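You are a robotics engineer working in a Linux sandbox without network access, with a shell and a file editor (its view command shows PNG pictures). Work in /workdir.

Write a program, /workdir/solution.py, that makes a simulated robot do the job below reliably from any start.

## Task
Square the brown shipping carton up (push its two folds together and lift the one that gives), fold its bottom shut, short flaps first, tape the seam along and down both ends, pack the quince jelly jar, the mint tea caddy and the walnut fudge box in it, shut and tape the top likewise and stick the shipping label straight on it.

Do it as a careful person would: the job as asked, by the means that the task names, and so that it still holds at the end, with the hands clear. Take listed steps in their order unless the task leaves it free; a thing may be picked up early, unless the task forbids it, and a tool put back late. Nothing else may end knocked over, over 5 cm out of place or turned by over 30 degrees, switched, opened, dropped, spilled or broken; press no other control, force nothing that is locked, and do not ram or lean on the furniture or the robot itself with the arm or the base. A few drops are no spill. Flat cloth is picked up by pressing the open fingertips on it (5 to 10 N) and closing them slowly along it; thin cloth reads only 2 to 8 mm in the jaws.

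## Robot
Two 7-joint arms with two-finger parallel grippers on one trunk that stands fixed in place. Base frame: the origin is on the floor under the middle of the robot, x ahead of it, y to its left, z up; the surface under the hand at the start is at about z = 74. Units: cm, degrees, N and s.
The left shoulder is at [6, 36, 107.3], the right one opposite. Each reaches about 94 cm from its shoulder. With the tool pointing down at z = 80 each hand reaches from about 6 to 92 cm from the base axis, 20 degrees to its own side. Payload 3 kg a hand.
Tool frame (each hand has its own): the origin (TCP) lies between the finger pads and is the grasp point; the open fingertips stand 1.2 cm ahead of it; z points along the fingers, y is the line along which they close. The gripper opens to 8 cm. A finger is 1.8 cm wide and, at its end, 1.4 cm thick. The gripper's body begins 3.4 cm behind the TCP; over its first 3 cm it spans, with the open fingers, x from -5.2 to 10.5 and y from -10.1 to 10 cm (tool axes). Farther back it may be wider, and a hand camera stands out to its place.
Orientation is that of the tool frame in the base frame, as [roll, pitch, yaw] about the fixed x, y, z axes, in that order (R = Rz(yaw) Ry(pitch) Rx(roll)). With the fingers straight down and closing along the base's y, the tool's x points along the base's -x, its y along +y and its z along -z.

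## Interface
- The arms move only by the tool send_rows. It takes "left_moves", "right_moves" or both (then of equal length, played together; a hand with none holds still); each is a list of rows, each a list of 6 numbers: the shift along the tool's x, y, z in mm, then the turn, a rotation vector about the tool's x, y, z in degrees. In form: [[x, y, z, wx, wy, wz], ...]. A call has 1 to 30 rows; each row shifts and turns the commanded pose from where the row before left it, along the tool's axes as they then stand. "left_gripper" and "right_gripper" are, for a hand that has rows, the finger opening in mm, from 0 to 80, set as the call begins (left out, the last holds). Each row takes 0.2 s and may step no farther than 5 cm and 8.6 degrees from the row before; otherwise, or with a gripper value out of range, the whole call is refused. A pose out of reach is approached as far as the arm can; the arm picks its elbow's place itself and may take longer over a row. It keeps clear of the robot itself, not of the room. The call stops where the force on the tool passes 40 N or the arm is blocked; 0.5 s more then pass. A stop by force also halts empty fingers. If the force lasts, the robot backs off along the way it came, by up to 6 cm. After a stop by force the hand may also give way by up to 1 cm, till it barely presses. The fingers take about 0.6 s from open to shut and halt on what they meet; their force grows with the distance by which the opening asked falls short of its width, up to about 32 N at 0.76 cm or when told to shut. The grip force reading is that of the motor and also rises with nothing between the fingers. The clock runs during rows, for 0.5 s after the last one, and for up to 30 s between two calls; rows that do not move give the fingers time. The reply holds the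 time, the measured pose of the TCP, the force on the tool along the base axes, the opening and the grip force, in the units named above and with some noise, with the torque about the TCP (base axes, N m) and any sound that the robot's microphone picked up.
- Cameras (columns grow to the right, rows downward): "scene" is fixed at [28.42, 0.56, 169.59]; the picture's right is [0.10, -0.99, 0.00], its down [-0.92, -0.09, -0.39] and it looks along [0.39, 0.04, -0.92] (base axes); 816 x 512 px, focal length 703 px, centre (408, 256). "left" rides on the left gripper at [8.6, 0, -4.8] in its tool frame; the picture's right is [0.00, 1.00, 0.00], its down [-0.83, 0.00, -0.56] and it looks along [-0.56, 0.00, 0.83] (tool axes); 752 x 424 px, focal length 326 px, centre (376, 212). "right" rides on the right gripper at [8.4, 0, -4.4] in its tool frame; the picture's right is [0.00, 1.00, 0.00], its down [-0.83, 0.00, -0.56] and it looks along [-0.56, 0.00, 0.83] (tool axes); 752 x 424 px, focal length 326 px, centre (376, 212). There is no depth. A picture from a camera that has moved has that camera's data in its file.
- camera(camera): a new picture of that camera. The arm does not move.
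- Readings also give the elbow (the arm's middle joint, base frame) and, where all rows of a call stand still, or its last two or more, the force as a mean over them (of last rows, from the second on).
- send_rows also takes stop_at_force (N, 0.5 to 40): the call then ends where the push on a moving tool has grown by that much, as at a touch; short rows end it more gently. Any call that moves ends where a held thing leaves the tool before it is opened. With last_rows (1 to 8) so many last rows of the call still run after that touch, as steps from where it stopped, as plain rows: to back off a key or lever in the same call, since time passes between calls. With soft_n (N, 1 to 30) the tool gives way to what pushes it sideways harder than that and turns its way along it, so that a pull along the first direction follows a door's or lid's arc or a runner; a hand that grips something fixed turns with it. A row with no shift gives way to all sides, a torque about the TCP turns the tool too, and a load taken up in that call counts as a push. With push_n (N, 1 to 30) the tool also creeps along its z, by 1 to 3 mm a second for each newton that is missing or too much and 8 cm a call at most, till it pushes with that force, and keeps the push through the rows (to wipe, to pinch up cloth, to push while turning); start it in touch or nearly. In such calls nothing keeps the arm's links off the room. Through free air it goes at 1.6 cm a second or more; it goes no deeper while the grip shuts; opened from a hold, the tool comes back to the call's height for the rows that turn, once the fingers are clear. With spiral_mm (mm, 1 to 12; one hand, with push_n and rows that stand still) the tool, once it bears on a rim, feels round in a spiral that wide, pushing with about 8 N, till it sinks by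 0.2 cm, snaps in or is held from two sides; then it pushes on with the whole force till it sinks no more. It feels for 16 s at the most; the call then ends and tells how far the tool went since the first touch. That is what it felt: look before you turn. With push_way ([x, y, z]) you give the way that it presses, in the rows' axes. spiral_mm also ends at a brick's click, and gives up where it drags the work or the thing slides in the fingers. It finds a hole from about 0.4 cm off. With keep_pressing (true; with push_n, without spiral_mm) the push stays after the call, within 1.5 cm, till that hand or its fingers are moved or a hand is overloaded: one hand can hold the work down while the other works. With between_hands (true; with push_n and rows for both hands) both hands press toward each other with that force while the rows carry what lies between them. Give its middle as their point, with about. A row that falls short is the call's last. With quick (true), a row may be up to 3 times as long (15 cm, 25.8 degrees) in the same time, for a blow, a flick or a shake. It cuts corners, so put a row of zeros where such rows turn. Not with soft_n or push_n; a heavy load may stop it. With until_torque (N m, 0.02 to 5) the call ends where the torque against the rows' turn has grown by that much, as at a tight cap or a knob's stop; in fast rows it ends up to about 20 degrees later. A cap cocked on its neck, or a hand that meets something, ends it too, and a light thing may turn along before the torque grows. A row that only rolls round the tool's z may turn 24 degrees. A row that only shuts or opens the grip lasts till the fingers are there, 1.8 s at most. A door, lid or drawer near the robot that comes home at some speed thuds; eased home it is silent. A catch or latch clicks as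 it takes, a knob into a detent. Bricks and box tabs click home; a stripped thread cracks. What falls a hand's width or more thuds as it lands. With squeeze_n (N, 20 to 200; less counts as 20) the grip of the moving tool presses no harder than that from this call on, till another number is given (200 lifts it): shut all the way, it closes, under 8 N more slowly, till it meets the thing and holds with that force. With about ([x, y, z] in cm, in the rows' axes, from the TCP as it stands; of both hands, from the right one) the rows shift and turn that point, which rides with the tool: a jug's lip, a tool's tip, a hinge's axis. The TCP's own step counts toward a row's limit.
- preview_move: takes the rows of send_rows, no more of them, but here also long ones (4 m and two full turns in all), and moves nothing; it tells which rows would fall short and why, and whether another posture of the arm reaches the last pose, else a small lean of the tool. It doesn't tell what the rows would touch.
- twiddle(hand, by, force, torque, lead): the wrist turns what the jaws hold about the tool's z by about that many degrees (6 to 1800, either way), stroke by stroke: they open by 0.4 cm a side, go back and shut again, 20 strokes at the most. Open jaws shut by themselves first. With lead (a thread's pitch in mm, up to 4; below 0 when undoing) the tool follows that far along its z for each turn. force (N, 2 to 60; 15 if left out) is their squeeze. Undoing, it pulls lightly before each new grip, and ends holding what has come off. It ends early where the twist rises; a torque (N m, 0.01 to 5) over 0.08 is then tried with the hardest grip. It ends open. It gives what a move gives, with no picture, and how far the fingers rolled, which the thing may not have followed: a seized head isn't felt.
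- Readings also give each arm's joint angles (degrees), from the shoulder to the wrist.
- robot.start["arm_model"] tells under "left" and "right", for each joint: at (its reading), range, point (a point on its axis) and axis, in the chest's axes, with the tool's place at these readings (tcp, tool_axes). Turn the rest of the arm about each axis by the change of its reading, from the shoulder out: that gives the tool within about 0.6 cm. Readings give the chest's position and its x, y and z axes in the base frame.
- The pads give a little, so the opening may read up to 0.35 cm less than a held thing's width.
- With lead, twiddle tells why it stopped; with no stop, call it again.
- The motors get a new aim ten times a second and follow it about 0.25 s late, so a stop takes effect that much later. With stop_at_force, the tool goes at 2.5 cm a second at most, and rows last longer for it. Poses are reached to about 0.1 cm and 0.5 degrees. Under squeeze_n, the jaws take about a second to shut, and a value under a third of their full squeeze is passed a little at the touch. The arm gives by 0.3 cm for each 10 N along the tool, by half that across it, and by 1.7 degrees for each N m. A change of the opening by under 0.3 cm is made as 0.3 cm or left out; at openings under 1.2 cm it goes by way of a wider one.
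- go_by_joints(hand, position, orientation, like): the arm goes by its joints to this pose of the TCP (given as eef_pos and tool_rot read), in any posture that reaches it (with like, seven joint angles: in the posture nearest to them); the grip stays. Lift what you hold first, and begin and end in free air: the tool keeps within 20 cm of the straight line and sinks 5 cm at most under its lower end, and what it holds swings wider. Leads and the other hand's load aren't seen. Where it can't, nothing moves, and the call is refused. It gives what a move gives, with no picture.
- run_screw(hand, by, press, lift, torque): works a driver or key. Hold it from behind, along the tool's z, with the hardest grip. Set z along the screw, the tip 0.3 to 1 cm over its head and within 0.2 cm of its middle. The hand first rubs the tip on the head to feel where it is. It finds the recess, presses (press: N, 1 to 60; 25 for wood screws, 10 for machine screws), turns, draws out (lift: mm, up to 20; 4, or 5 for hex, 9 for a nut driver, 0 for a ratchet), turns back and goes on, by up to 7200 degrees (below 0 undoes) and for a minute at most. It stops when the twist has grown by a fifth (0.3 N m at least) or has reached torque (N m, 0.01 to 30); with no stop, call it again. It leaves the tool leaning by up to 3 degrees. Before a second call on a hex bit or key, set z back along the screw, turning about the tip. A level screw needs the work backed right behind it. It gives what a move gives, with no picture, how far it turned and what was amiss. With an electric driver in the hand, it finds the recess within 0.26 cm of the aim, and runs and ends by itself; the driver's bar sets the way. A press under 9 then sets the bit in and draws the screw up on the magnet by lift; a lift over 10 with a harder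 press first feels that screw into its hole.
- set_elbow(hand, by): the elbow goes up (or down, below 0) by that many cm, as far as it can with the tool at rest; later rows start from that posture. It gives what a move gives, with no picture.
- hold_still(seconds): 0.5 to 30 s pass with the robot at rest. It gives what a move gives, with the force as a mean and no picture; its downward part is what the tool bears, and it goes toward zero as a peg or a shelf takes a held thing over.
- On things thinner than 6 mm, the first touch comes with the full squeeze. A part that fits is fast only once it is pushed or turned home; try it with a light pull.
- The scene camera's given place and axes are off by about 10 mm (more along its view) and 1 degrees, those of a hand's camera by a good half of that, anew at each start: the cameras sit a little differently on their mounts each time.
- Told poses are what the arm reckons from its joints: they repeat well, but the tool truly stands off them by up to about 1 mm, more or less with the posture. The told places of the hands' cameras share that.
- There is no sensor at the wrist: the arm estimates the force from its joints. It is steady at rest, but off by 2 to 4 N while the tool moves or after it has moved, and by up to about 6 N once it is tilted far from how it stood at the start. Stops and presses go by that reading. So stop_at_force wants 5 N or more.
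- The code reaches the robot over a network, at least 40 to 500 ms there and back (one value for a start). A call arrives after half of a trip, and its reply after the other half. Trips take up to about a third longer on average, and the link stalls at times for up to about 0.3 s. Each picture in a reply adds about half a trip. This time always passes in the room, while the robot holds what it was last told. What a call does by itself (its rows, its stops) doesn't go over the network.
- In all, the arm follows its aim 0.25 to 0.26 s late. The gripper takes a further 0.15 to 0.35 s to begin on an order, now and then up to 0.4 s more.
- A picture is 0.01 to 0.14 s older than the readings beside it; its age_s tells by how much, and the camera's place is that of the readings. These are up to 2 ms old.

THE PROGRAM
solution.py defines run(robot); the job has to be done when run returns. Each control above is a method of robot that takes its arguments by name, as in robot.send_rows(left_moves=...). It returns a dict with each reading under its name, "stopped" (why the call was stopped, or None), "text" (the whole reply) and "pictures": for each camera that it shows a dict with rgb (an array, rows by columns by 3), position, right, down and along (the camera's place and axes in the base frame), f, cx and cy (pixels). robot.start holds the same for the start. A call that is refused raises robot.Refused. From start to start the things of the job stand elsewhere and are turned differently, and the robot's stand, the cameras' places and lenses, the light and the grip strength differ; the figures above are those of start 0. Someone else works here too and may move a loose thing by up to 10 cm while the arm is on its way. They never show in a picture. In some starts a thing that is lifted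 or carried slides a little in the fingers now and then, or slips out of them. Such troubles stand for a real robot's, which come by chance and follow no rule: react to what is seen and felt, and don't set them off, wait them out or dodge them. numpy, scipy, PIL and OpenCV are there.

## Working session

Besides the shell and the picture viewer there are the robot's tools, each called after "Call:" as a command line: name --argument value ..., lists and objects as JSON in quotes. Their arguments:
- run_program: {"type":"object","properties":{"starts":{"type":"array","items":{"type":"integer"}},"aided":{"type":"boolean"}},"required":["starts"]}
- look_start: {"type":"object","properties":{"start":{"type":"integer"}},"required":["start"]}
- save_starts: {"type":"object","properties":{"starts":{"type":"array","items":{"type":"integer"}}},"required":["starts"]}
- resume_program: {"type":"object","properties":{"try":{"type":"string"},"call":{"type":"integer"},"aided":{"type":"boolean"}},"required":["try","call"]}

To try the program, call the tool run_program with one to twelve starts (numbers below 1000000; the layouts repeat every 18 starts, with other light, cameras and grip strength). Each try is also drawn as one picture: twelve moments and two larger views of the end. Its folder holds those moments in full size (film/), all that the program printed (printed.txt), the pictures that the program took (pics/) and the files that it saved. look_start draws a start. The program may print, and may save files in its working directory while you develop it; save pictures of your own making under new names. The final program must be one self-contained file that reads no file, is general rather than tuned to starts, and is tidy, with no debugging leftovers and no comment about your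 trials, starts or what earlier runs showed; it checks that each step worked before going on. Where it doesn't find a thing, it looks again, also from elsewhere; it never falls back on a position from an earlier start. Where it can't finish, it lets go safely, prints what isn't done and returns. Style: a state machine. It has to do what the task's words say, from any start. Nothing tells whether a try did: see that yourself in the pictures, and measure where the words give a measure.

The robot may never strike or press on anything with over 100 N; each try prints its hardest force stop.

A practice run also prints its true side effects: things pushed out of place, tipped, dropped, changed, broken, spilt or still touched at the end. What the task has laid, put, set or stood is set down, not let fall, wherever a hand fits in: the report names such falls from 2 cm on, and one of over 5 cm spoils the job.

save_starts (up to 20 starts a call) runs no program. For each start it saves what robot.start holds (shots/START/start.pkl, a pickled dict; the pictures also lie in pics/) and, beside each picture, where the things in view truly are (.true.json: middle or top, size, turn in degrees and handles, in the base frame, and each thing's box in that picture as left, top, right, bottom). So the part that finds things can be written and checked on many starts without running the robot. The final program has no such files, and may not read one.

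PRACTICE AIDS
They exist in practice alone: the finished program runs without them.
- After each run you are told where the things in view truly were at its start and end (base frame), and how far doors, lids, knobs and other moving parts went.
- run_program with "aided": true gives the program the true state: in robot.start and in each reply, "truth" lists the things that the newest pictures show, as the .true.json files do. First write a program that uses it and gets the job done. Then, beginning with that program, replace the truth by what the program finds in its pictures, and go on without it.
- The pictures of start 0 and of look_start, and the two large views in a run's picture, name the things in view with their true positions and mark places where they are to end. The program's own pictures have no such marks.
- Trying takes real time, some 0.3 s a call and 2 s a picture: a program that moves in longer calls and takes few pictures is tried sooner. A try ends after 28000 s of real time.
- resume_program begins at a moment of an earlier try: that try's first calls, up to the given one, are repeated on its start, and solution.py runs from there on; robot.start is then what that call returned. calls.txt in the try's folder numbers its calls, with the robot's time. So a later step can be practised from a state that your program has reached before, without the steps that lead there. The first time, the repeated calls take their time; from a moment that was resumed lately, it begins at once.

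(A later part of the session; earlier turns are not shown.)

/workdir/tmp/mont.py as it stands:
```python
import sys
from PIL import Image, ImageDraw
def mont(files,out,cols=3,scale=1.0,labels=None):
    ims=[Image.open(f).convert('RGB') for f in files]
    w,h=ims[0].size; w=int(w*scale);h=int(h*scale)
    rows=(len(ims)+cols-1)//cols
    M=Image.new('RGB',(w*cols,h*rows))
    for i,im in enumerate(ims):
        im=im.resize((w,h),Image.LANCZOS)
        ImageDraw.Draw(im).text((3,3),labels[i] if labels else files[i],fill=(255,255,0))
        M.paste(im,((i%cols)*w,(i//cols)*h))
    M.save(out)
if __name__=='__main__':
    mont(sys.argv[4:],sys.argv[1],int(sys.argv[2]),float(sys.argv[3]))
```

View /workdir/tmp/a.png

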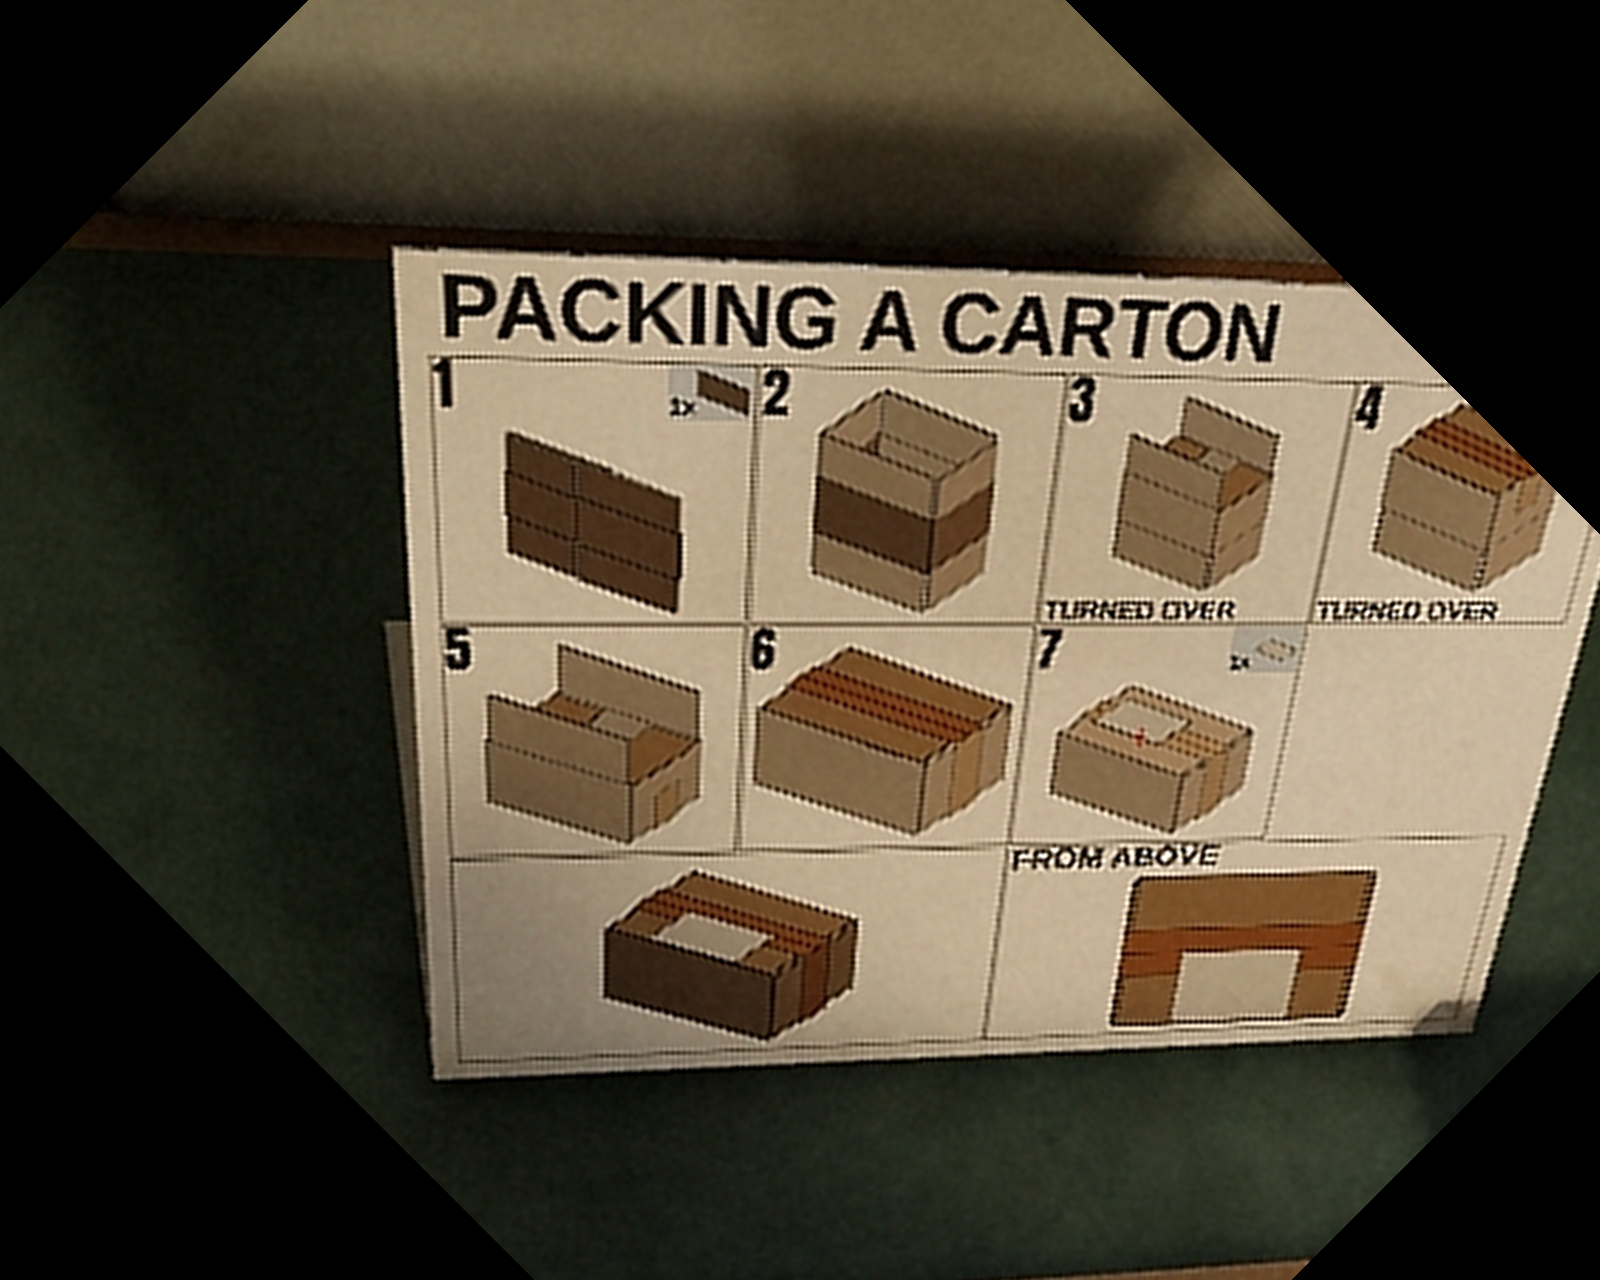

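```bash
cd /workdir; mkdir -p dev; cat > dev/lib0.py <<'E'
import math
import numpy as np
import cv2
from scipy.spatial.transform import Rotation as Rot

def unit(v):
    v = np.asarray(v, float)
    return v / np.linalg.norm(v)

def rot(axis, deg):
    return Rot.from_rotvec(unit(axis) * math.radians(deg)).as_matrix()

def pose(p, R):
    T = np.eye(4); T[:3, :3] = R; T[:3, 3] = p
    return T

def frame(z, x):
    z = unit(z); x = np.asarray(x, float); x = unit(x - z * (x @ z))
    return np.column_stack([x, np.cross(z, x), z])

DOWN = frame([0, 0, -1], [-1, 0, 0])

def between(A, B, s):
    w = Rot.from_matrix(A[:3, :3].T @ B[:3, :3]).as_rotvec()
    return pose(A[:3, 3] + s * (B[:3, 3] - A[:3, 3]), A[:3, :3] @ Rot.from_rotvec(w * s).as_matrix())

def gap(A, B):
    return (np.linalg.norm(A[:3, 3] - B[:3, 3]),
            math.degrees(Rot.from_matrix(A[:3, :3].T @ B[:3, :3]).magnitude()))

def row(A, B):
    d = A[:3, :3].T @ (B[:3, 3] - A[:3, 3]) * 10
    w = np.degrees(Rot.from_matrix(A[:3, :3].T @ B[:3, :3]).as_rotvec())
    return [float(v) for v in (*d, *w)]

class Bot:
    def __init__(s, robot):
        s.r = robot; s.last = robot.start; s.truth = {}
        s.note(robot.start)
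        s.cmd = {h: s.at(h) for h in ('left', 'right')}
    def note(s, rep):
        s.last = rep
        for t in rep.get('truth', []) or []:
            if isinstance(t, dict): s.truth[t['name']] = t
        return rep
    def at(s, h):
        return pose(s.last[h + '_eef_pos'], Rot.from_euler('xyz', s.last[h + '_tool_rot'], degrees=True).as_matrix())
    def path(s, left=None, right=None, lg=None, rg=None, **kw):
        P = {h: p for h, p in (('left', left), ('right', right)) if p is not None}
        n = max(len(p) for p in P.values())
        for h in P: P[h] = list(P[h]) + [P[h][-1]] * (n - len(P[h]))
        for i in range(0, n, 30):
            a = dict(kw)
            for h, p in P.items():
                q = [s.cmd[h]] + p[i:i + 30]
                a[h + '_moves'] = [row(q[k], q[k + 1]) for k in range(len(q) - 1)]
                s.cmd[h] = q[-1]
            if lg is not None: a['left_gripper'] = lg
            if rg is not None: a['right_gripper'] = rg
            rep = s.note(s.r.send_rows(**a))
            if rep['stopped']:
                print('STOP', rep['stopped'])
                for h in P: s.cmd[h] = s.at(h)
                break
        return rep
    def go(s, left=None, right=None, step=4.0, turn=8.0, hold=0, **kw):
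        G = {h: p for h, p in (('left', left), ('right', right)) if p is not None}
        n = 1
        for h, T in G.items():
            d, a = gap(s.cmd[h], T); n = max(n, math.ceil(d / step), math.ceil(a / turn))
        return s.path(**{h: [between(s.cmd[h], T, (k + 1) / n) for k in range(n)] + [T] * hold for h, T in G.items()}, **kw)
    def cam(s, c):
        rep = s.note(s.r.camera(camera=c))
        return rep['pictures'][c]
    def show(s, tag=''):
        L = s.last
        print(tag, 't', L['t'], *[f"| {h[0]} {L[h+'_eef_pos']} {L[h+'_tool_rot']} F{L[h+'_ft_force']} w{L[h+'_grip_width']} q{L[h+'_joint angles']}" for h in ('left', 'right')])

def cam_pose(eye, target, up_hint):
    """Tool pose that puts the hand camera at eye, looking at target."""
    a = unit(np.subtract(target, eye))
    d = np.asarray(up_hint, float); d = unit(d - a * (d @ a))
    Rc = np.column_stack([np.cross(d, a), d, a])
    Rt = np.column_stack([[0, 1, 0], unit([-0.827, 0, -0.562]), unit([-0.562, 0, 0.827])])
    R = Rc @ Rt.T
    return pose(np.asarray(eye) - R @ np.array([8.5, 0, -4.6]), R)
E
cat > dev/e1.py <<'E'
def run(robot):
    import os
    print(os.getcwd(), list(robot.start.keys()), [m for m in dir(robot) if not m.startswith('_')])
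    b = Bot(robot)
    print(robot.start.get('truth'))
    rep = b.go(right=pose([55, -38, 105], DOWN), left=pose([50, 30, 108], DOWN))
    print(rep['text']); print(list(rep.keys()), list(rep['pictures'].keys()))
    for eye, tgt, dn in [([66, -37, 104], [66, -37, 78], [1, 0, 0]),
                         ([74, -37, 96], [74, -37, 78], [1, 0, 0]),
                         ([60, -37, 96], [60, -37, 78], [1, 0, 0]),
                         ([72, -52, 92], [72, -37, 78], [0, 1, 0]),
                         ([72, -25, 96], [72, -37, 78], [1, 0, 0]),
                         ([55, -22, 93], [68, -22, 80], [1, 0, 0]),
                         ([68, -22, 100], [70, -22, 80], [1, 0, 0]),
                         ([50, -12, 90], [66, -22, 79], [1, 0, 0]),
                         ]:
        b.go(right=cam_pose(eye, tgt, dn)); b.show()
        p = b.cam('right')
    print(b.last['text'], b.last.keys())
E
cat dev/lib0.py dev/e1.py > solution.py
```

```text
(no output)
```

Call:
run_program --starts '[0]' --aided true

```text
start 0: the program ran to its end; ended at 22 s after 17 calls; force stops 0; side effects: none; picture: runs/003_start0/film.png
truly, at the start (base frame, cm): brown shipping carton middle [64.2, 11.5, 74.2], turned -90.0 degrees; quince jelly jar middle [81.8, 33.3, 78.7], turned 83.0 degrees; brown shipping carton inside top [59.7, 11.5, 81.8], turned -90.0 degrees; mint tea caddy middle [72.4, 34.5, 78.9], turned 83.0 degrees; walnut fudge box middle [62.9, 35.7, 77.2], turned 83.0 degrees; shipping label middle [70.7, -21.8, 82.7], turned -86.0 degrees; label feeder middle [73.3, -21.6, 78.9], turned -86.0 degrees; brown shipping carton back wall middle [64.2, -3.5, 75.1], turned to 178.0 degrees (shut 90.0, open 0.0); brown shipping carton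 back top flap middle [73.1, -3.5, 75.1], turned to 0.0 degrees (shut 90.0, open 0.0); red tape gun middle [63.2, -34.8, 78.1], turned 4.0 degrees; brown shipping carton back bottom flap middle [55.3, -3.5, 75.1], turned to 0.0 degrees (shut 90.0, open 0.0); mailing board middle [64.3, -29.5, 74.6], turned -86.0 degrees; brown shipping carton left bottom flap middle [55.7, 15.0, 74.8], turned to 0.0 degrees (shut 90.0, open 0.0); gift board middle [72.4, 34.5, 74.6], turned 83.0 degrees; brown shipping carton left wall middle [64.2, 15.0, 74.8], turned to 2.0 degrees (shut 90.0, open 0.0); brown shipping carton front bottom flap middle [55.3, 11.5, 74.2], turned to 0.0 degrees (shut 90.0, open 0.0)
truly, at the end (base frame, cm): brown shipping carton middle [64.2, 11.5, 74.2], turned -90.0 degrees; quince jelly jar middle [81.8, 33.3, 78.7], turned 83.0 degrees; brown shipping carton inside top [59.7, 11.5, 81.8], turned -90.0 degrees; mint tea caddy middle [72.4, 34.5, 78.9], turned 83.0 degrees; walnut fudge box middle [62.9, 35.7, 77.2], turned 83.0 degrees; shipping label middle [70.7, -21.8, 82.7], turned -86.0 degrees; brown shipping carton back bottom flap middle [55.3, -3.5, 75.1], turned to 0.0 degrees (shut 90.0, open 0.0); brown shipping carton back wall middle [64.2, -3.5, 75.1], turned to 178.0 degrees (shut 90.0, open 0.0); label feeder middle [73.3, -21.6, 78.9], turned -86.0 degrees; mailing board middle [64.3, -29.5, 74.6], turned -86.0 degrees; red tape gun middle [63.2, -34.8, 78.1], turned 4.0 degrees; brown shipping carton back top flap middle [73.1, -3.5, 75.1], turned to 0.0 degrees (shut 90.0, open 0.0); brown shipping carton front bottom flap middle [55.3, 11.5, 74.2], turned to 0.0 degrees (shut 90.0, open 0.0); brown shipping carton left bottom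 flap middle [55.7, 15.0, 74.8], turned to 0.0 degrees (shut 90.0, open 0.0); brown shipping carton left wall middle [64.2, 15.0, 74.8], turned to 2.0 degrees (shut 90.0, open 0.0); brown shipping carton front top flap middle [73.1, 11.5, 74.2], turned to 0.0 degrees (shut 90.0, open 0.0)
truly, parts that move: brown shipping carton back wall turns from 90 (shut) to 0 (open) degrees: 178 at the start, 178 to 178 on the way, 178 at the end; brown shipping carton back top flap turns from 90 (shut) to 0 (open) degrees: 0 at the start, 0 to 0 on the way, 0 at the end; brown shipping carton back bottom flap turns from 90 (shut) to 0 (open) degrees: 0 at the start, 0 to 0 on the way, 0 at the end; brown shipping carton left bottom flap turns from 90 (shut) to 0 (open) degrees: 0 at the start, 0 to 0 on the way, 0 at the end; brown shipping carton left wall turns from 90 (shut) to 0 (open) degrees: 2 at the start, 2 to 2 on the way, 2 at the end; brown shipping carton front bottom flap turns from 90 (shut) to 0 (open) degrees: 0 at the start, 0 to 0 on the way, 0 at the end; brown shipping carton left top flap turns from 90 (shut) to 0 (open) degrees: 0 at the start, 0 to 0 on the way, 0 at the end; brown shipping carton front top flap turns from 90 (shut) to 0 (open) degrees: 0 at the start, 0 to 0 on the way, 0 at the end
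01, 0.0002, 1.0]]
['stopped', 'text', 't', 'left_eef_pos', 'left_tool_rot', 'left_ft_force', 'left_wrist_torque', 'left_grip_width', 'left_gripper_force', 'left_joint angles', 'left_elbow', 'right_eef_pos', 'right_tool_rot', 'right_ft_force', 'right_wrist_torque', 'right_grip_width', 'right_gripper_force', 'right_joint angles', 'right_elbow', "left joints allow a turn about the tool's z of", "right joints allow a turn about the tool's z of", 'chest position', 'chest axes', 'truth', 'pictures'] []
 t 3.6 | l [49.93, 30.08, 108.03] [-180.0, 0.0, -179.9] F[-1.3, 0.5, 0.5] w7.99 q[0.5, -18.4, 6.7, 136.9, 2.4, 61.4, 5.9] | r [70.35, -36.99, 95.48] [179.8, -34.2, -179.8] F[0.9, 1.2, 1.0] w7.99 q[1.2, 50.7, -3.5, 56.5, 1.8, 107.1, -2.0]
 t 5.2 | l [50.01, 30.06, 108.04] [-180.0, -0.1, -179.9] F[-1.4, 0.0, -0.5] w7.99 q[0.5, -18.4, 6.7, 136.9, 2.4, 61.5, 5.9] | r [73.18, -36.97, 92.48] [179.8, -34.2, -179.8] F[2.2, 0.3, -0.5] w7.99 q[0.3, 70.8, -4.0, 24.6, 3.0, 118.9, -1.6]
 t 7.9 | l [50.02, 30.04, 108.03] [-180.0, 0.0, -179.9] F[-0.6, -0.7, 0.1] w7.99 q[0.5, -18.3, 6.7, 136.8, 2.4, 61.4, 5.9] | r [59.32, -36.92, 92.48] [179.8, -34.2, -179.8] F[-0.6, 0.0, 1.2] w7.99 q[1.5, 28.2, -2.7, 99.2, 0.7, 86.9, -1.6]
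 t 11.9 | l [50.03, 30.04, 108.03] [-180.0, -0.1, -179.9] F[0.4, -0.5, 0.8] w7.99 q[0.5, -18.3, 6.7, 136.8, 2.4, 61.4, 5.9] | r [66.78, -42.62, 94.39] [-179.8, 12.5, -90.0] F[3.1, 3.9, -0.1] w7.99 q[-19.7, 20.5, 11.5, 111.0, 10.8, 51.2, -105.9]
 t 15.7 | l [50.04, 30.03, 108.01] [-180.0, -0.1, -179.9] F[-1.2, -1.1, 0.8] w7.99 q[0.5, -18.3, 6.7, 136.8, 2.4, 61.4, 5.9] | r [71.24, -29.73, 93.79] [-141.2, -27.5, 159.1] F[0.9, -0.9, 0.9] w7.99 q[17.2, 70.4, -15.0, 27.8, -10.3, 122.5, 15.5]
 t 18.2 | l [50.02, 30.01, 108.03] [-180.0, 0.0, -179.9] F[-1.1, 0.1, 0.1] w7.99 q[0.5, -18.3, 6.8, 136.8, 2.4, 61.4, 5.9] | r [59.02, -21.93, 95.07] [-179.6, 11.0, -179.9] F[0.3, 2.0, -1.4] w7.99 q[20.6, 5.9, -5.4, 134.0, -5.5, 29.7, 19.8]
 t 19.8 | l [50.0, 30.03, 108.05] [-180.0, 0.0, -179.9] F[-1.3, -0.2, 0.5] w7.99 q[0.5, -18.4, 6.8, 136.9, 2.4, 61.4, 5.9] | r [68.09, -21.87, 96.94] [179.8, -28.2, -179.9] F[0.7, 1.8, 0.0] w7.99 q[13.3, 40.5, -3.4, 71.5, 7.2, 95.9, 9.1]
 t 22.1 | l [50.01, 30.05, 108.03] [-180.0, -0.1, -179.9] F[-1.0, 0.2, -0.3] w7.99 q[0.5, -18.3, 6.7, 136.8, 2.4, 61.4, 5.9] | r [54.18, -13.65, 93.03] [-136.9, 9.9, -171.2] F[1.1, 0.4, 1.8] w7.99 q[44.2, 17.1, -7.5, 120.8, -43.9, 65.9, 59.0]
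taken dict_keys(['stopped', 'text', 'taken', 'truth', 'pictures'])
```

```bash
cd /workdir; ls -R runs/003_start0 | head -70; head -c 3000 runs/003_start0/printed.txt | cut -c1-900; cat runs/003_start0/calls.txt | cut -c1-200; grep -n "allow" runs/003_start0/printed.txt | cut -c1-300;  python3 tmp/mont.py tmp/m1.png 2 1.2 runs/003_start0/pics/*right.png
```

```text
runs/003_start0:
calls.txt
film
film.png
pics
printed.txt
solution.py

runs/003_start0/film:
00_0s.png
01_0s.png
02_5s.png
03_5s.png
04_5s.png
05_12s.png
06_12s.png
07_18s.png
08_18s.png
09_18s.png
10_22s.png
11_22s.png

runs/003_start0/pics:
000_left.json
000_left.png
000_right.json
000_right.png
000_scene.json
000_scene.png
003_right.json
003_right.png
006_right.json
006_right.png
008_right.json
008_right.png
011_right.json
011_right.png
013_right.json
013_right.png
016_right.json
016_right.png
018_right.json
018_right.png
020_right.json
020_right.png
/workdir/runs/003_start0 ['stopped', 'text', 't', 'left_eef_pos', 'left_tool_rot', 'left_ft_force', 'left_wrist_torque', 'left_grip_width', 'left_gripper_force', 'left_joint angles', 'left_elbow', 'right_eef_pos', 'right_tool_rot', 'right_ft_force', 'right_wrist_torque', 'right_grip_width', 'right_gripper_force', 'right_joint angles', 'right_elbow', 'chest position', 'chest axes', 'truth', 'pictures', 'arm_model'] ['Refused', 'start']
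[{'name': 'brown shipping carton', 'centre': [64.2, 11.5, 74.2], 'size': [22.0, 10.1, 0.4], 'yaw': -90.0, 'tilt': 0, 'foot_top_z': [74.0, 74.3]}, {'name': 'quince jelly jar', 'centre': [81.8, 33.3, 78.7], 'size': [5.4, 5.4, 7.1], 'yaw': 83.0, 'tilt': 0, 'foot_top_z': [75.2, 82.3]}, {'name': 'brown shipping carton inside', 'top': [59.7, 11.5, 81.8], 'size': [20.8, 13.8], 'yaw': -90.0}, {'name': 'mint tea caddy', 'centre': [72.4, 34.5, 78.9], 'size': [5.2, 5.2, 7.5], 'yaw': 83.0, 'tilt': 0, 'foot_top_z': [75.2, 82.7]}, {'name': 'walnut fudge box', 'centre': [62.9, 35.7, 77.2], 'size': [7.5, 4.6, 4.0], 'yaw': 83.0, 'tilt': 0, 'foot_top_z': [75.2, 79.2]}, {'name': 'shipping label', 'centre': [70.7, -21.8, 82.7], 'size': [7.6, 11.4, 0.0], 'yaw': -86.0, 'tilt': 0, 'foot_top_z': [82.6, 82.8]}, {'name': 'label feeder', 'centre': [73.3, -21.6, 78.9], 'size': [12.0, 11.8, 7.5], 'yaw': -86.0, 'tilt
1 2.0 s send_rows
2 3.6 s send_rows
3 3.6 s camera
4 5.2 s send_rows
5 5.3 s camera
6 7.9 s send_rows
7 8.0 s camera
8 11.9 s send_rows
9 11.9 s camera
10 15.7 s send_rows
11 15.7 s camera
12 18.2 s send_rows
13 18.2 s camera
14 19.8 s send_rows
15 19.9 s camera
16 22.1 s send_rows
17 22.2 s camera
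20:left joints allow a turn about the tool's z of: [260.0, -120.0]
21:right joints allow a turn about the tool's z of: [120.0, -210.0]
24:['stopped', 'text', 't', 'left_eef_pos', 'left_tool_rot', 'left_ft_force', 'left_wrist_torque', 'left_grip_width', 'left_gripper_force', 'left_joint angles', 'left_elbow', 'right_eef_pos', 'right_tool_rot', 'right_ft_force', 'right_wrist_torque', 'right_grip_width', 'right_gripper_force', 'right_
```

View /workdir/tmp/m1.png

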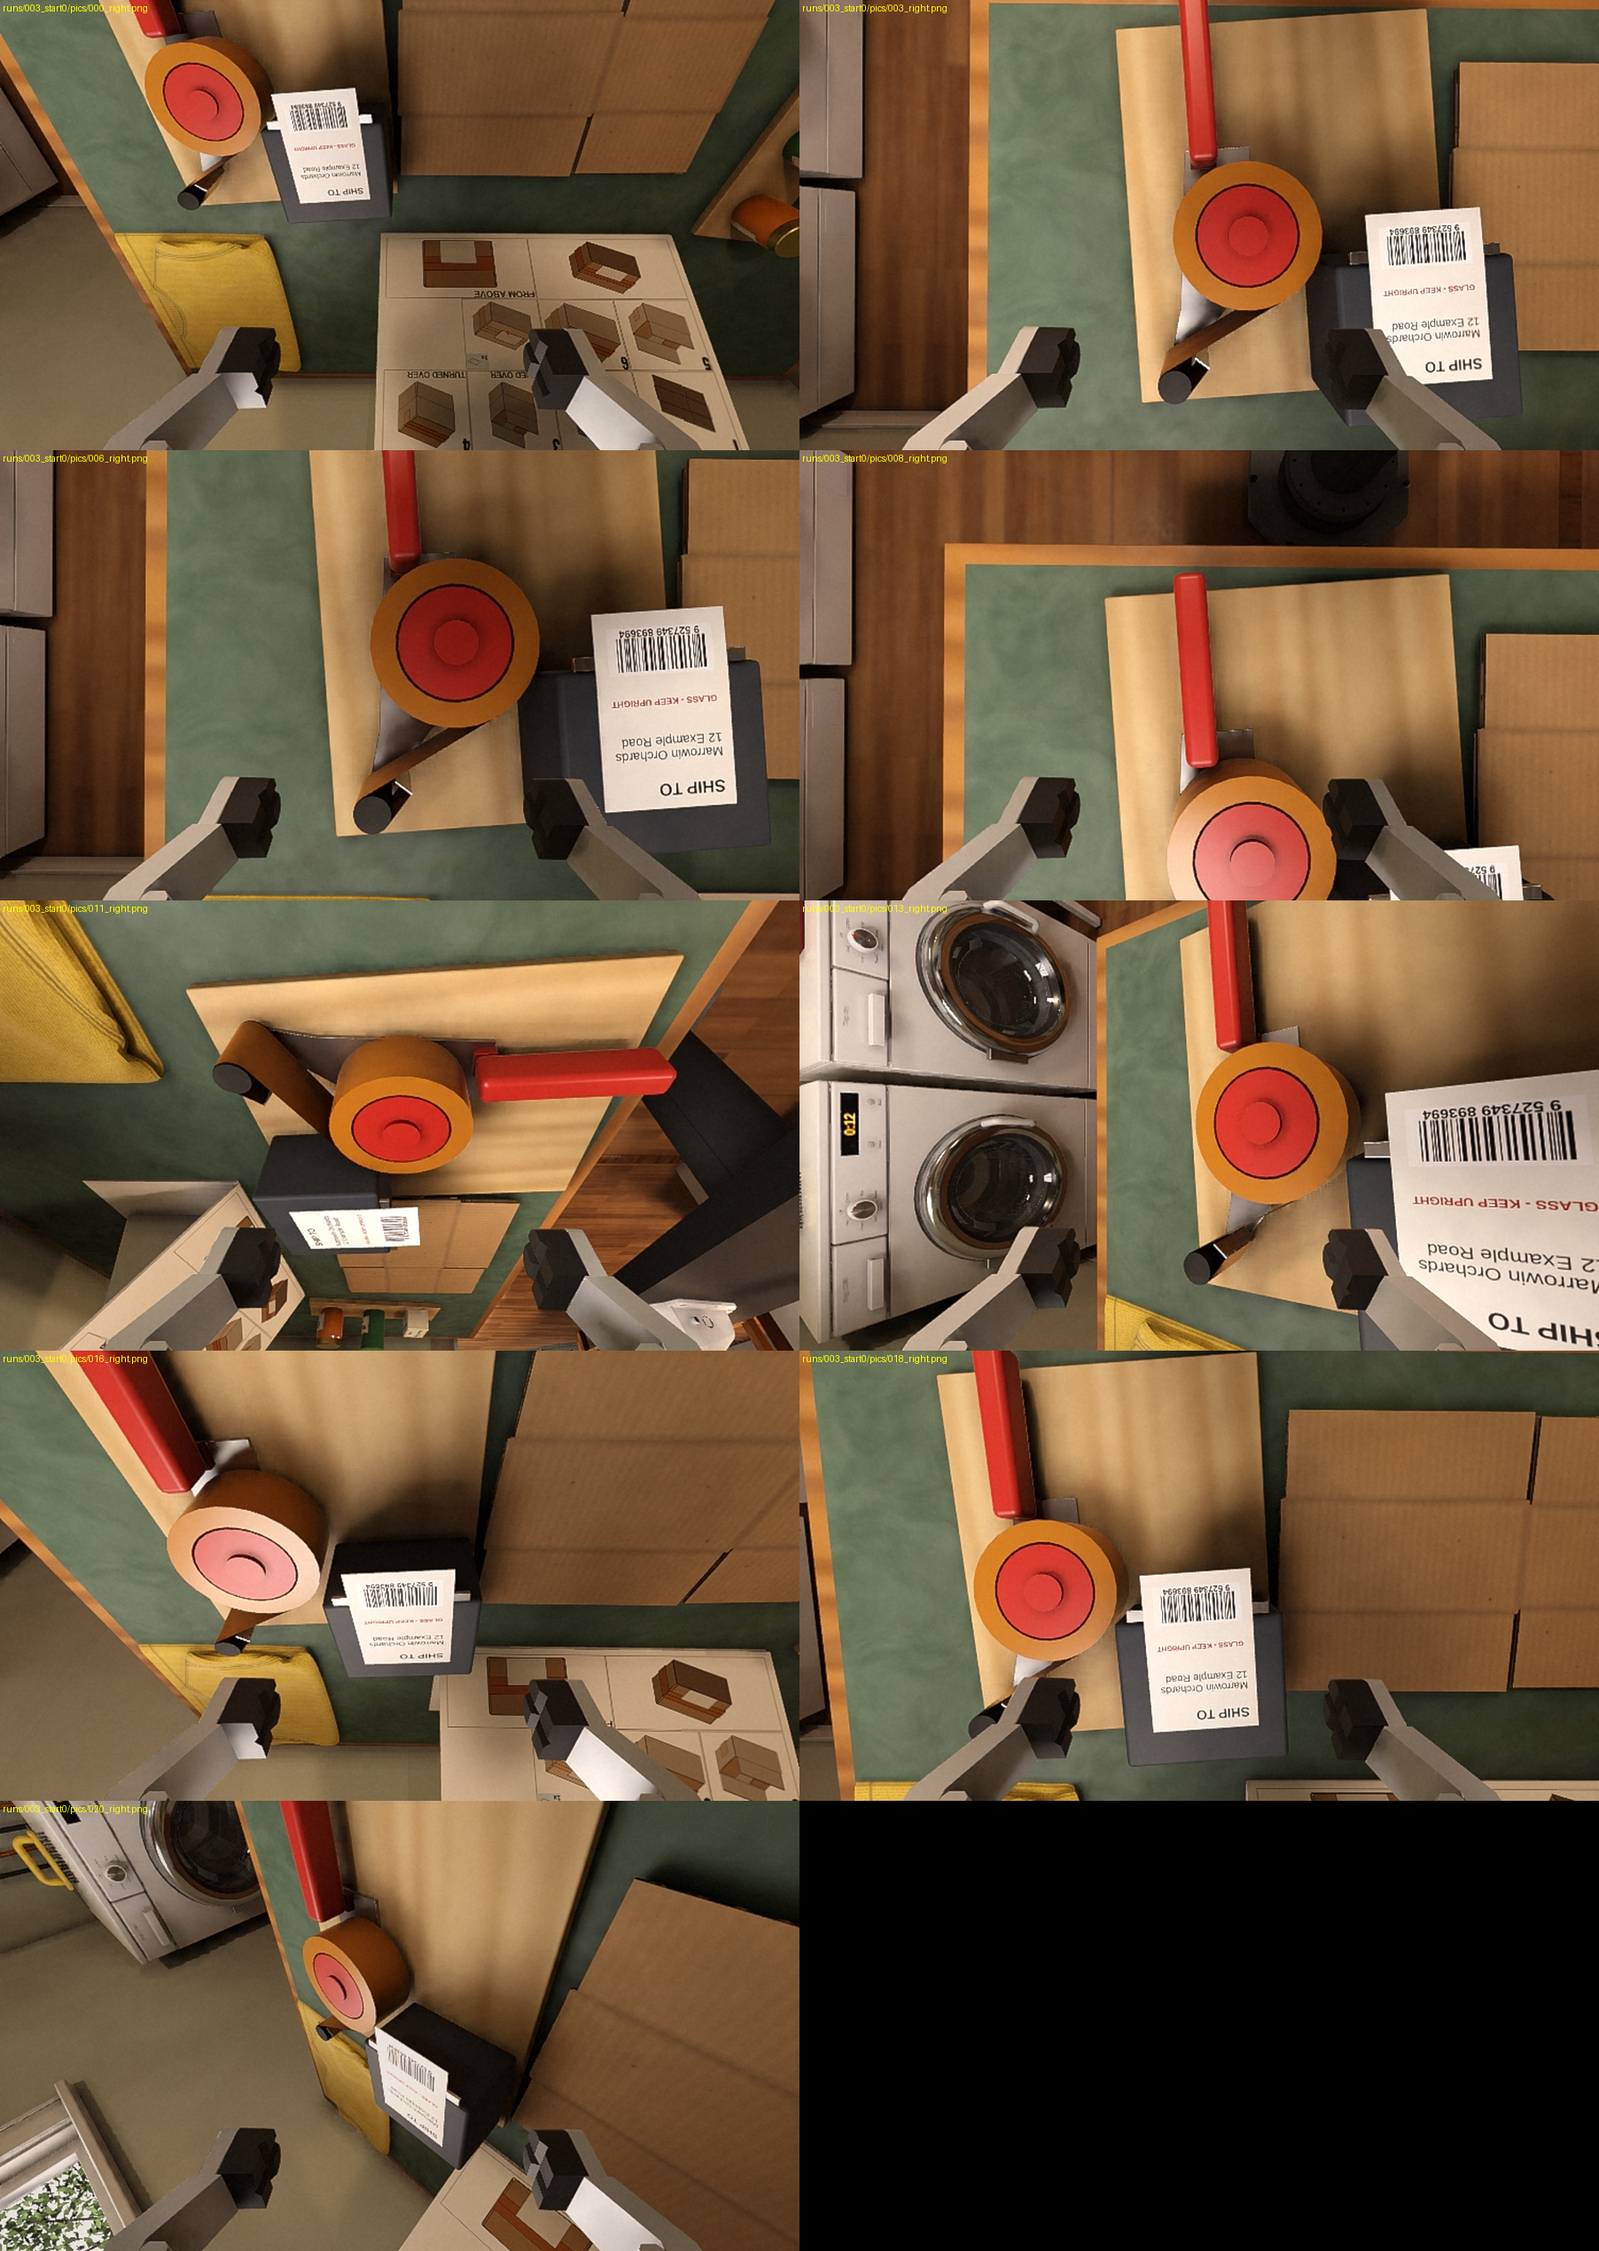

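View /workdir/runs/003_start0/film.png

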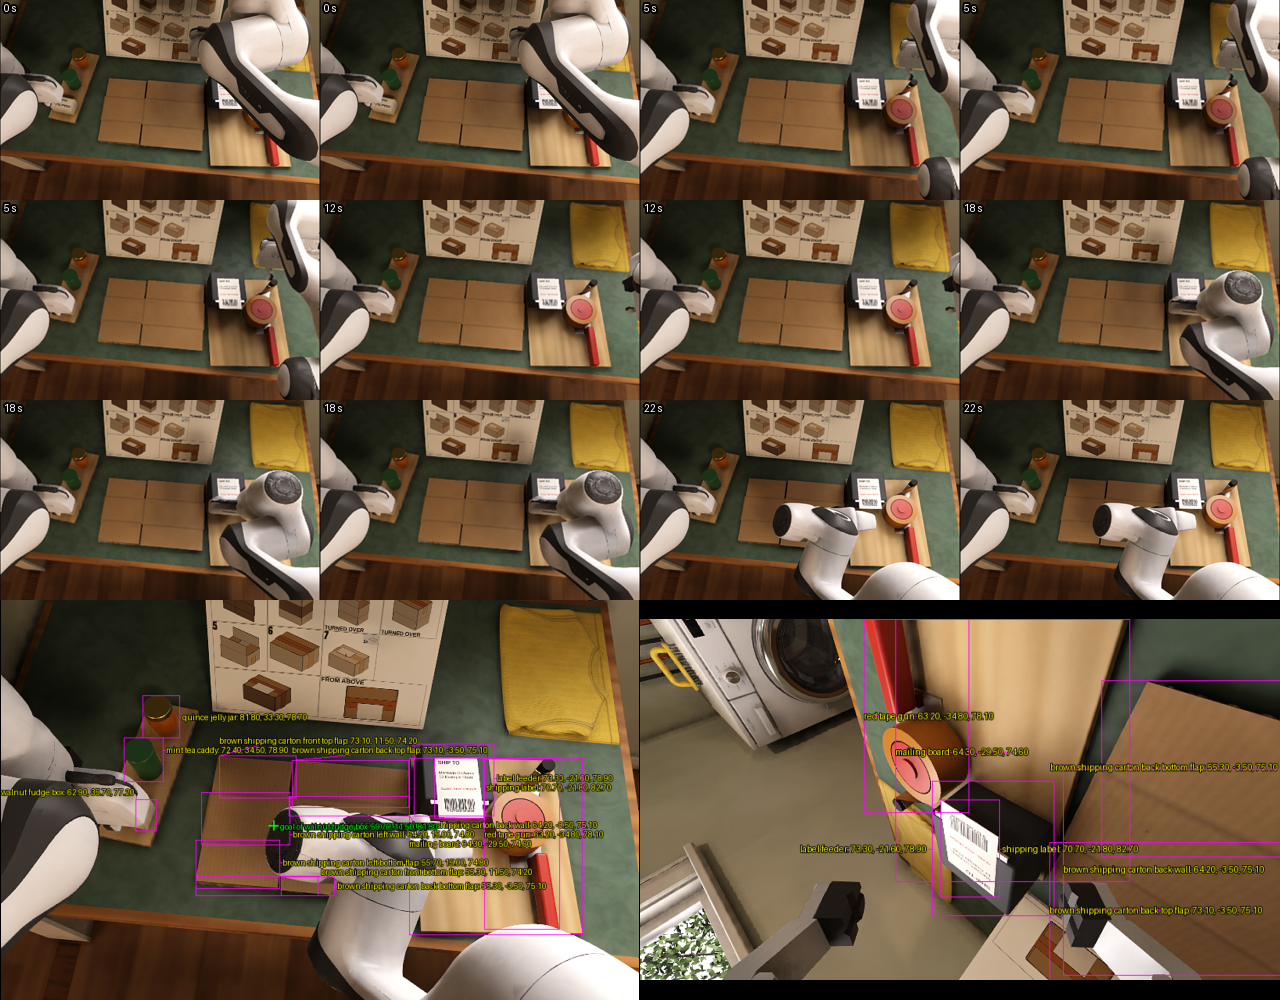

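```bash
cd /workdir; python3 - <<'E'
from PIL import Image
P='runs/003_start0/pics/'
M=Image.new('RGB',(1600,1400))
for i,(f,b) in enumerate([('006',(310,240,470,380)),('011',(180,90,340,230)),('013',(340,240,500,380)),('003',(310,260,470,400))]):
    M.paste(Image.open(P+f+'_right.png').crop(b).resize((800,700),Image.BICUBIC),((i%2)*800,(i//2)*700))
M.save('tmp/a.png')
E
```

```text
(no output)
```

View /workdir/tmp/a.png

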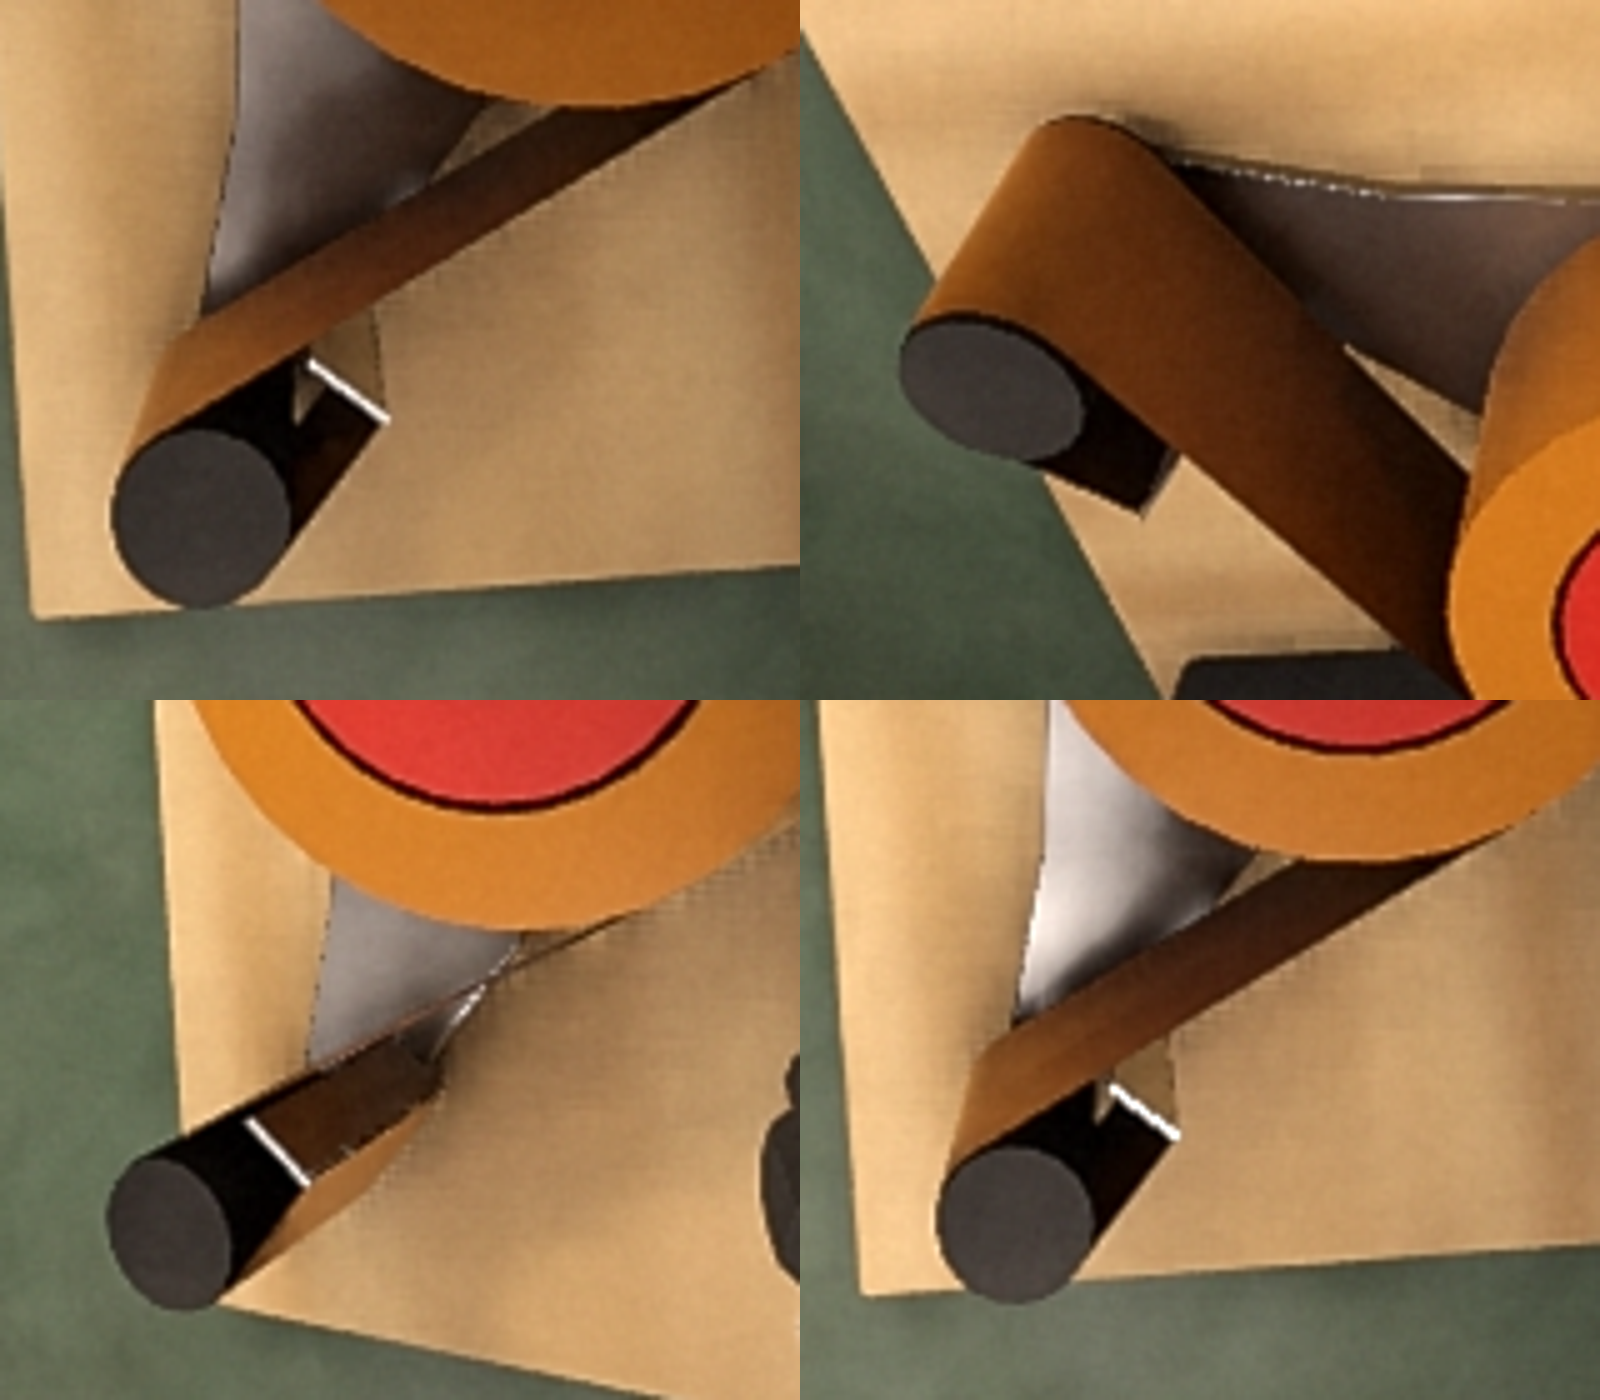

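```bash
cd /workdir; cat > dev/tools.py <<'E'
import json, numpy as np, cv2, glob, sys
from PIL import Image, ImageDraw
def load(f):
    f=f.replace('.png','').replace('.json','')
    c=json.load(open(f+'.json'))
    for k in ('position','right','down','along'): c[k]=np.array(c[k],float)
    c['rgb']=np.array(Image.open(f+'.png').convert('RGB'))
    return c
def proj(c,P):
    d=np.asarray(P,float)-c['position']; z=d@c['along']
    return np.stack([c['cx']+c['f']*(d@c['right'])/z, c['cy']+c['f']*(d@c['down'])/z],-1)
def ray(c,uv):
    return c['along']+(uv[0]-c['cx'])/c['f']*c['right']+(uv[1]-c['cy'])/c['f']*c['down']
def onz(c,uv,z):
    r=ray(c,uv); return c['position']+r*(z-c['position'][2])/r[2]
def tri(obs):
    A=np.zeros((3,3));b=np.zeros(3)
    for c,uv in obs:
        r=ray(c,uv);r/=np.linalg.norm(r);M=np.eye(3)-np.outer(r,r);A+=M;b+=M@c['position']
    p=np.linalg.solve(A,b)
    return p,[np.round(proj(c,p)-uv,1).tolist() for c,uv in obs]
def rect(c,o,eu,ev,ur,vr,s=30,grid=True):
    """picture of plane o+u*eu+v*ev ; u to the right, v up"""
    u=np.arange(ur[0],ur[1],1/s);v=np.arange(vr[1],vr[0],-1/s)
    U,V=np.meshgrid(u,v);P=np.asarray(o,float)+U[...,None]*np.asarray(eu,float)+V[...,None]*np.asarray(ev,float)
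    q=(proj(c,P)-0.5).astype(np.float32)
    im=Image.fromarray(cv2.remap(c['rgb'],q[...,0],q[...,1],cv2.INTER_CUBIC))
    if grid:
        d=ImageDraw.Draw(im,'RGBA')
        for a in range(int(np.ceil(ur[0])),int(ur[1])+1):
            d.line([((a-ur[0])*s,0),((a-ur[0])*s,im.size[1])],fill=(0,255,255,120 if a%5==0 else 40))
            if a%2==0 or s>35: d.text(((a-ur[0])*s+2,2),str(a),fill=(255,255,0))
        for a in range(int(np.ceil(vr[0])),int(vr[1])+1):
            d.line([(0,(vr[1]-a)*s),(im.size[0],(vr[1]-a)*s)],fill=(0,255,255,120 if a%5==0 else 40))
            if a%2==0 or s>35: d.text((2,(vr[1]-a)*s+2),str(a),fill=(255,255,0))
    return im
def stack(ims,out,cols=1):
    w=max(i.size[0] for i in ims);h=max(i.size[1] for i in ims)
    M=Image.new('RGB',(w*cols,h*((len(ims)+cols-1)//cols)))
    for k,i in enumerate(ims): M.paste(i,((k%cols)*w,(k//cols)*h))
    M.save(out)
E
python3 - <<'E'
import sys; sys.path.insert(0,'dev')
from tools import *
P='runs/003_start0/pics/'
a=np.radians(4);eu=[np.cos(a),np.sin(a),0];ev=[-np.sin(a),np.cos(a),0]
c={k:load(P+k+'_right') for k in ('003','006','008','011','013','016','018')}
stack([rect(c['003'],[63.2,-34.8,80.7],eu,ev,(-17,18),(-8,8),45),rect(c['008'],[63.2,-34.8,79.6],eu,ev,(-17,18),(-8,8),45),rect(c['006'],[63.2,-34.8,75.4],eu,ev,(-17,18),(-8,8),45)],'tmp/a.png')
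def g(p): d=p-np.array([63.2,-34.8,75.2]); return np.round([d@eu,d@ev,d[2]],2)
Z=lambda b,x,y:(b[0]+x/5,b[1]+y/5)
B={'006':(310,240),'011':(180,90),'013':(340,240),'003':(310,260)}
for name,o in dict(roller=[('006',200,517),('011',192,388),('013',170,533),('003',215,525)],blade_tip=[('006',388,418),('011',343,516),('013',308,485),('003',378,436)],blade_root=[('006',308,364),('013',248,421),('003',310,388)]).items():
    p,r=tri([(c[k],Z(B[k],x,y)) for k,x,y in o]);print(name,g(p),r)
E
```

```text
roller [13.42 -4.7   5.58] [[-0.5, -0.7], [-0.5, 0.9], [0.9, 0.4], [-0.9, -0.2]]
blade_tip [12.37 -2.3   5.5 ] [[-0.6, -0.8], [-0.8, 0.9], [1.1, -0.1], [-0.8, 0.1]]
blade_root [11.56 -3.18  5.72] [[0.3, -1.0], [0.1, 0.5], [-0.4, 0.4]]
```

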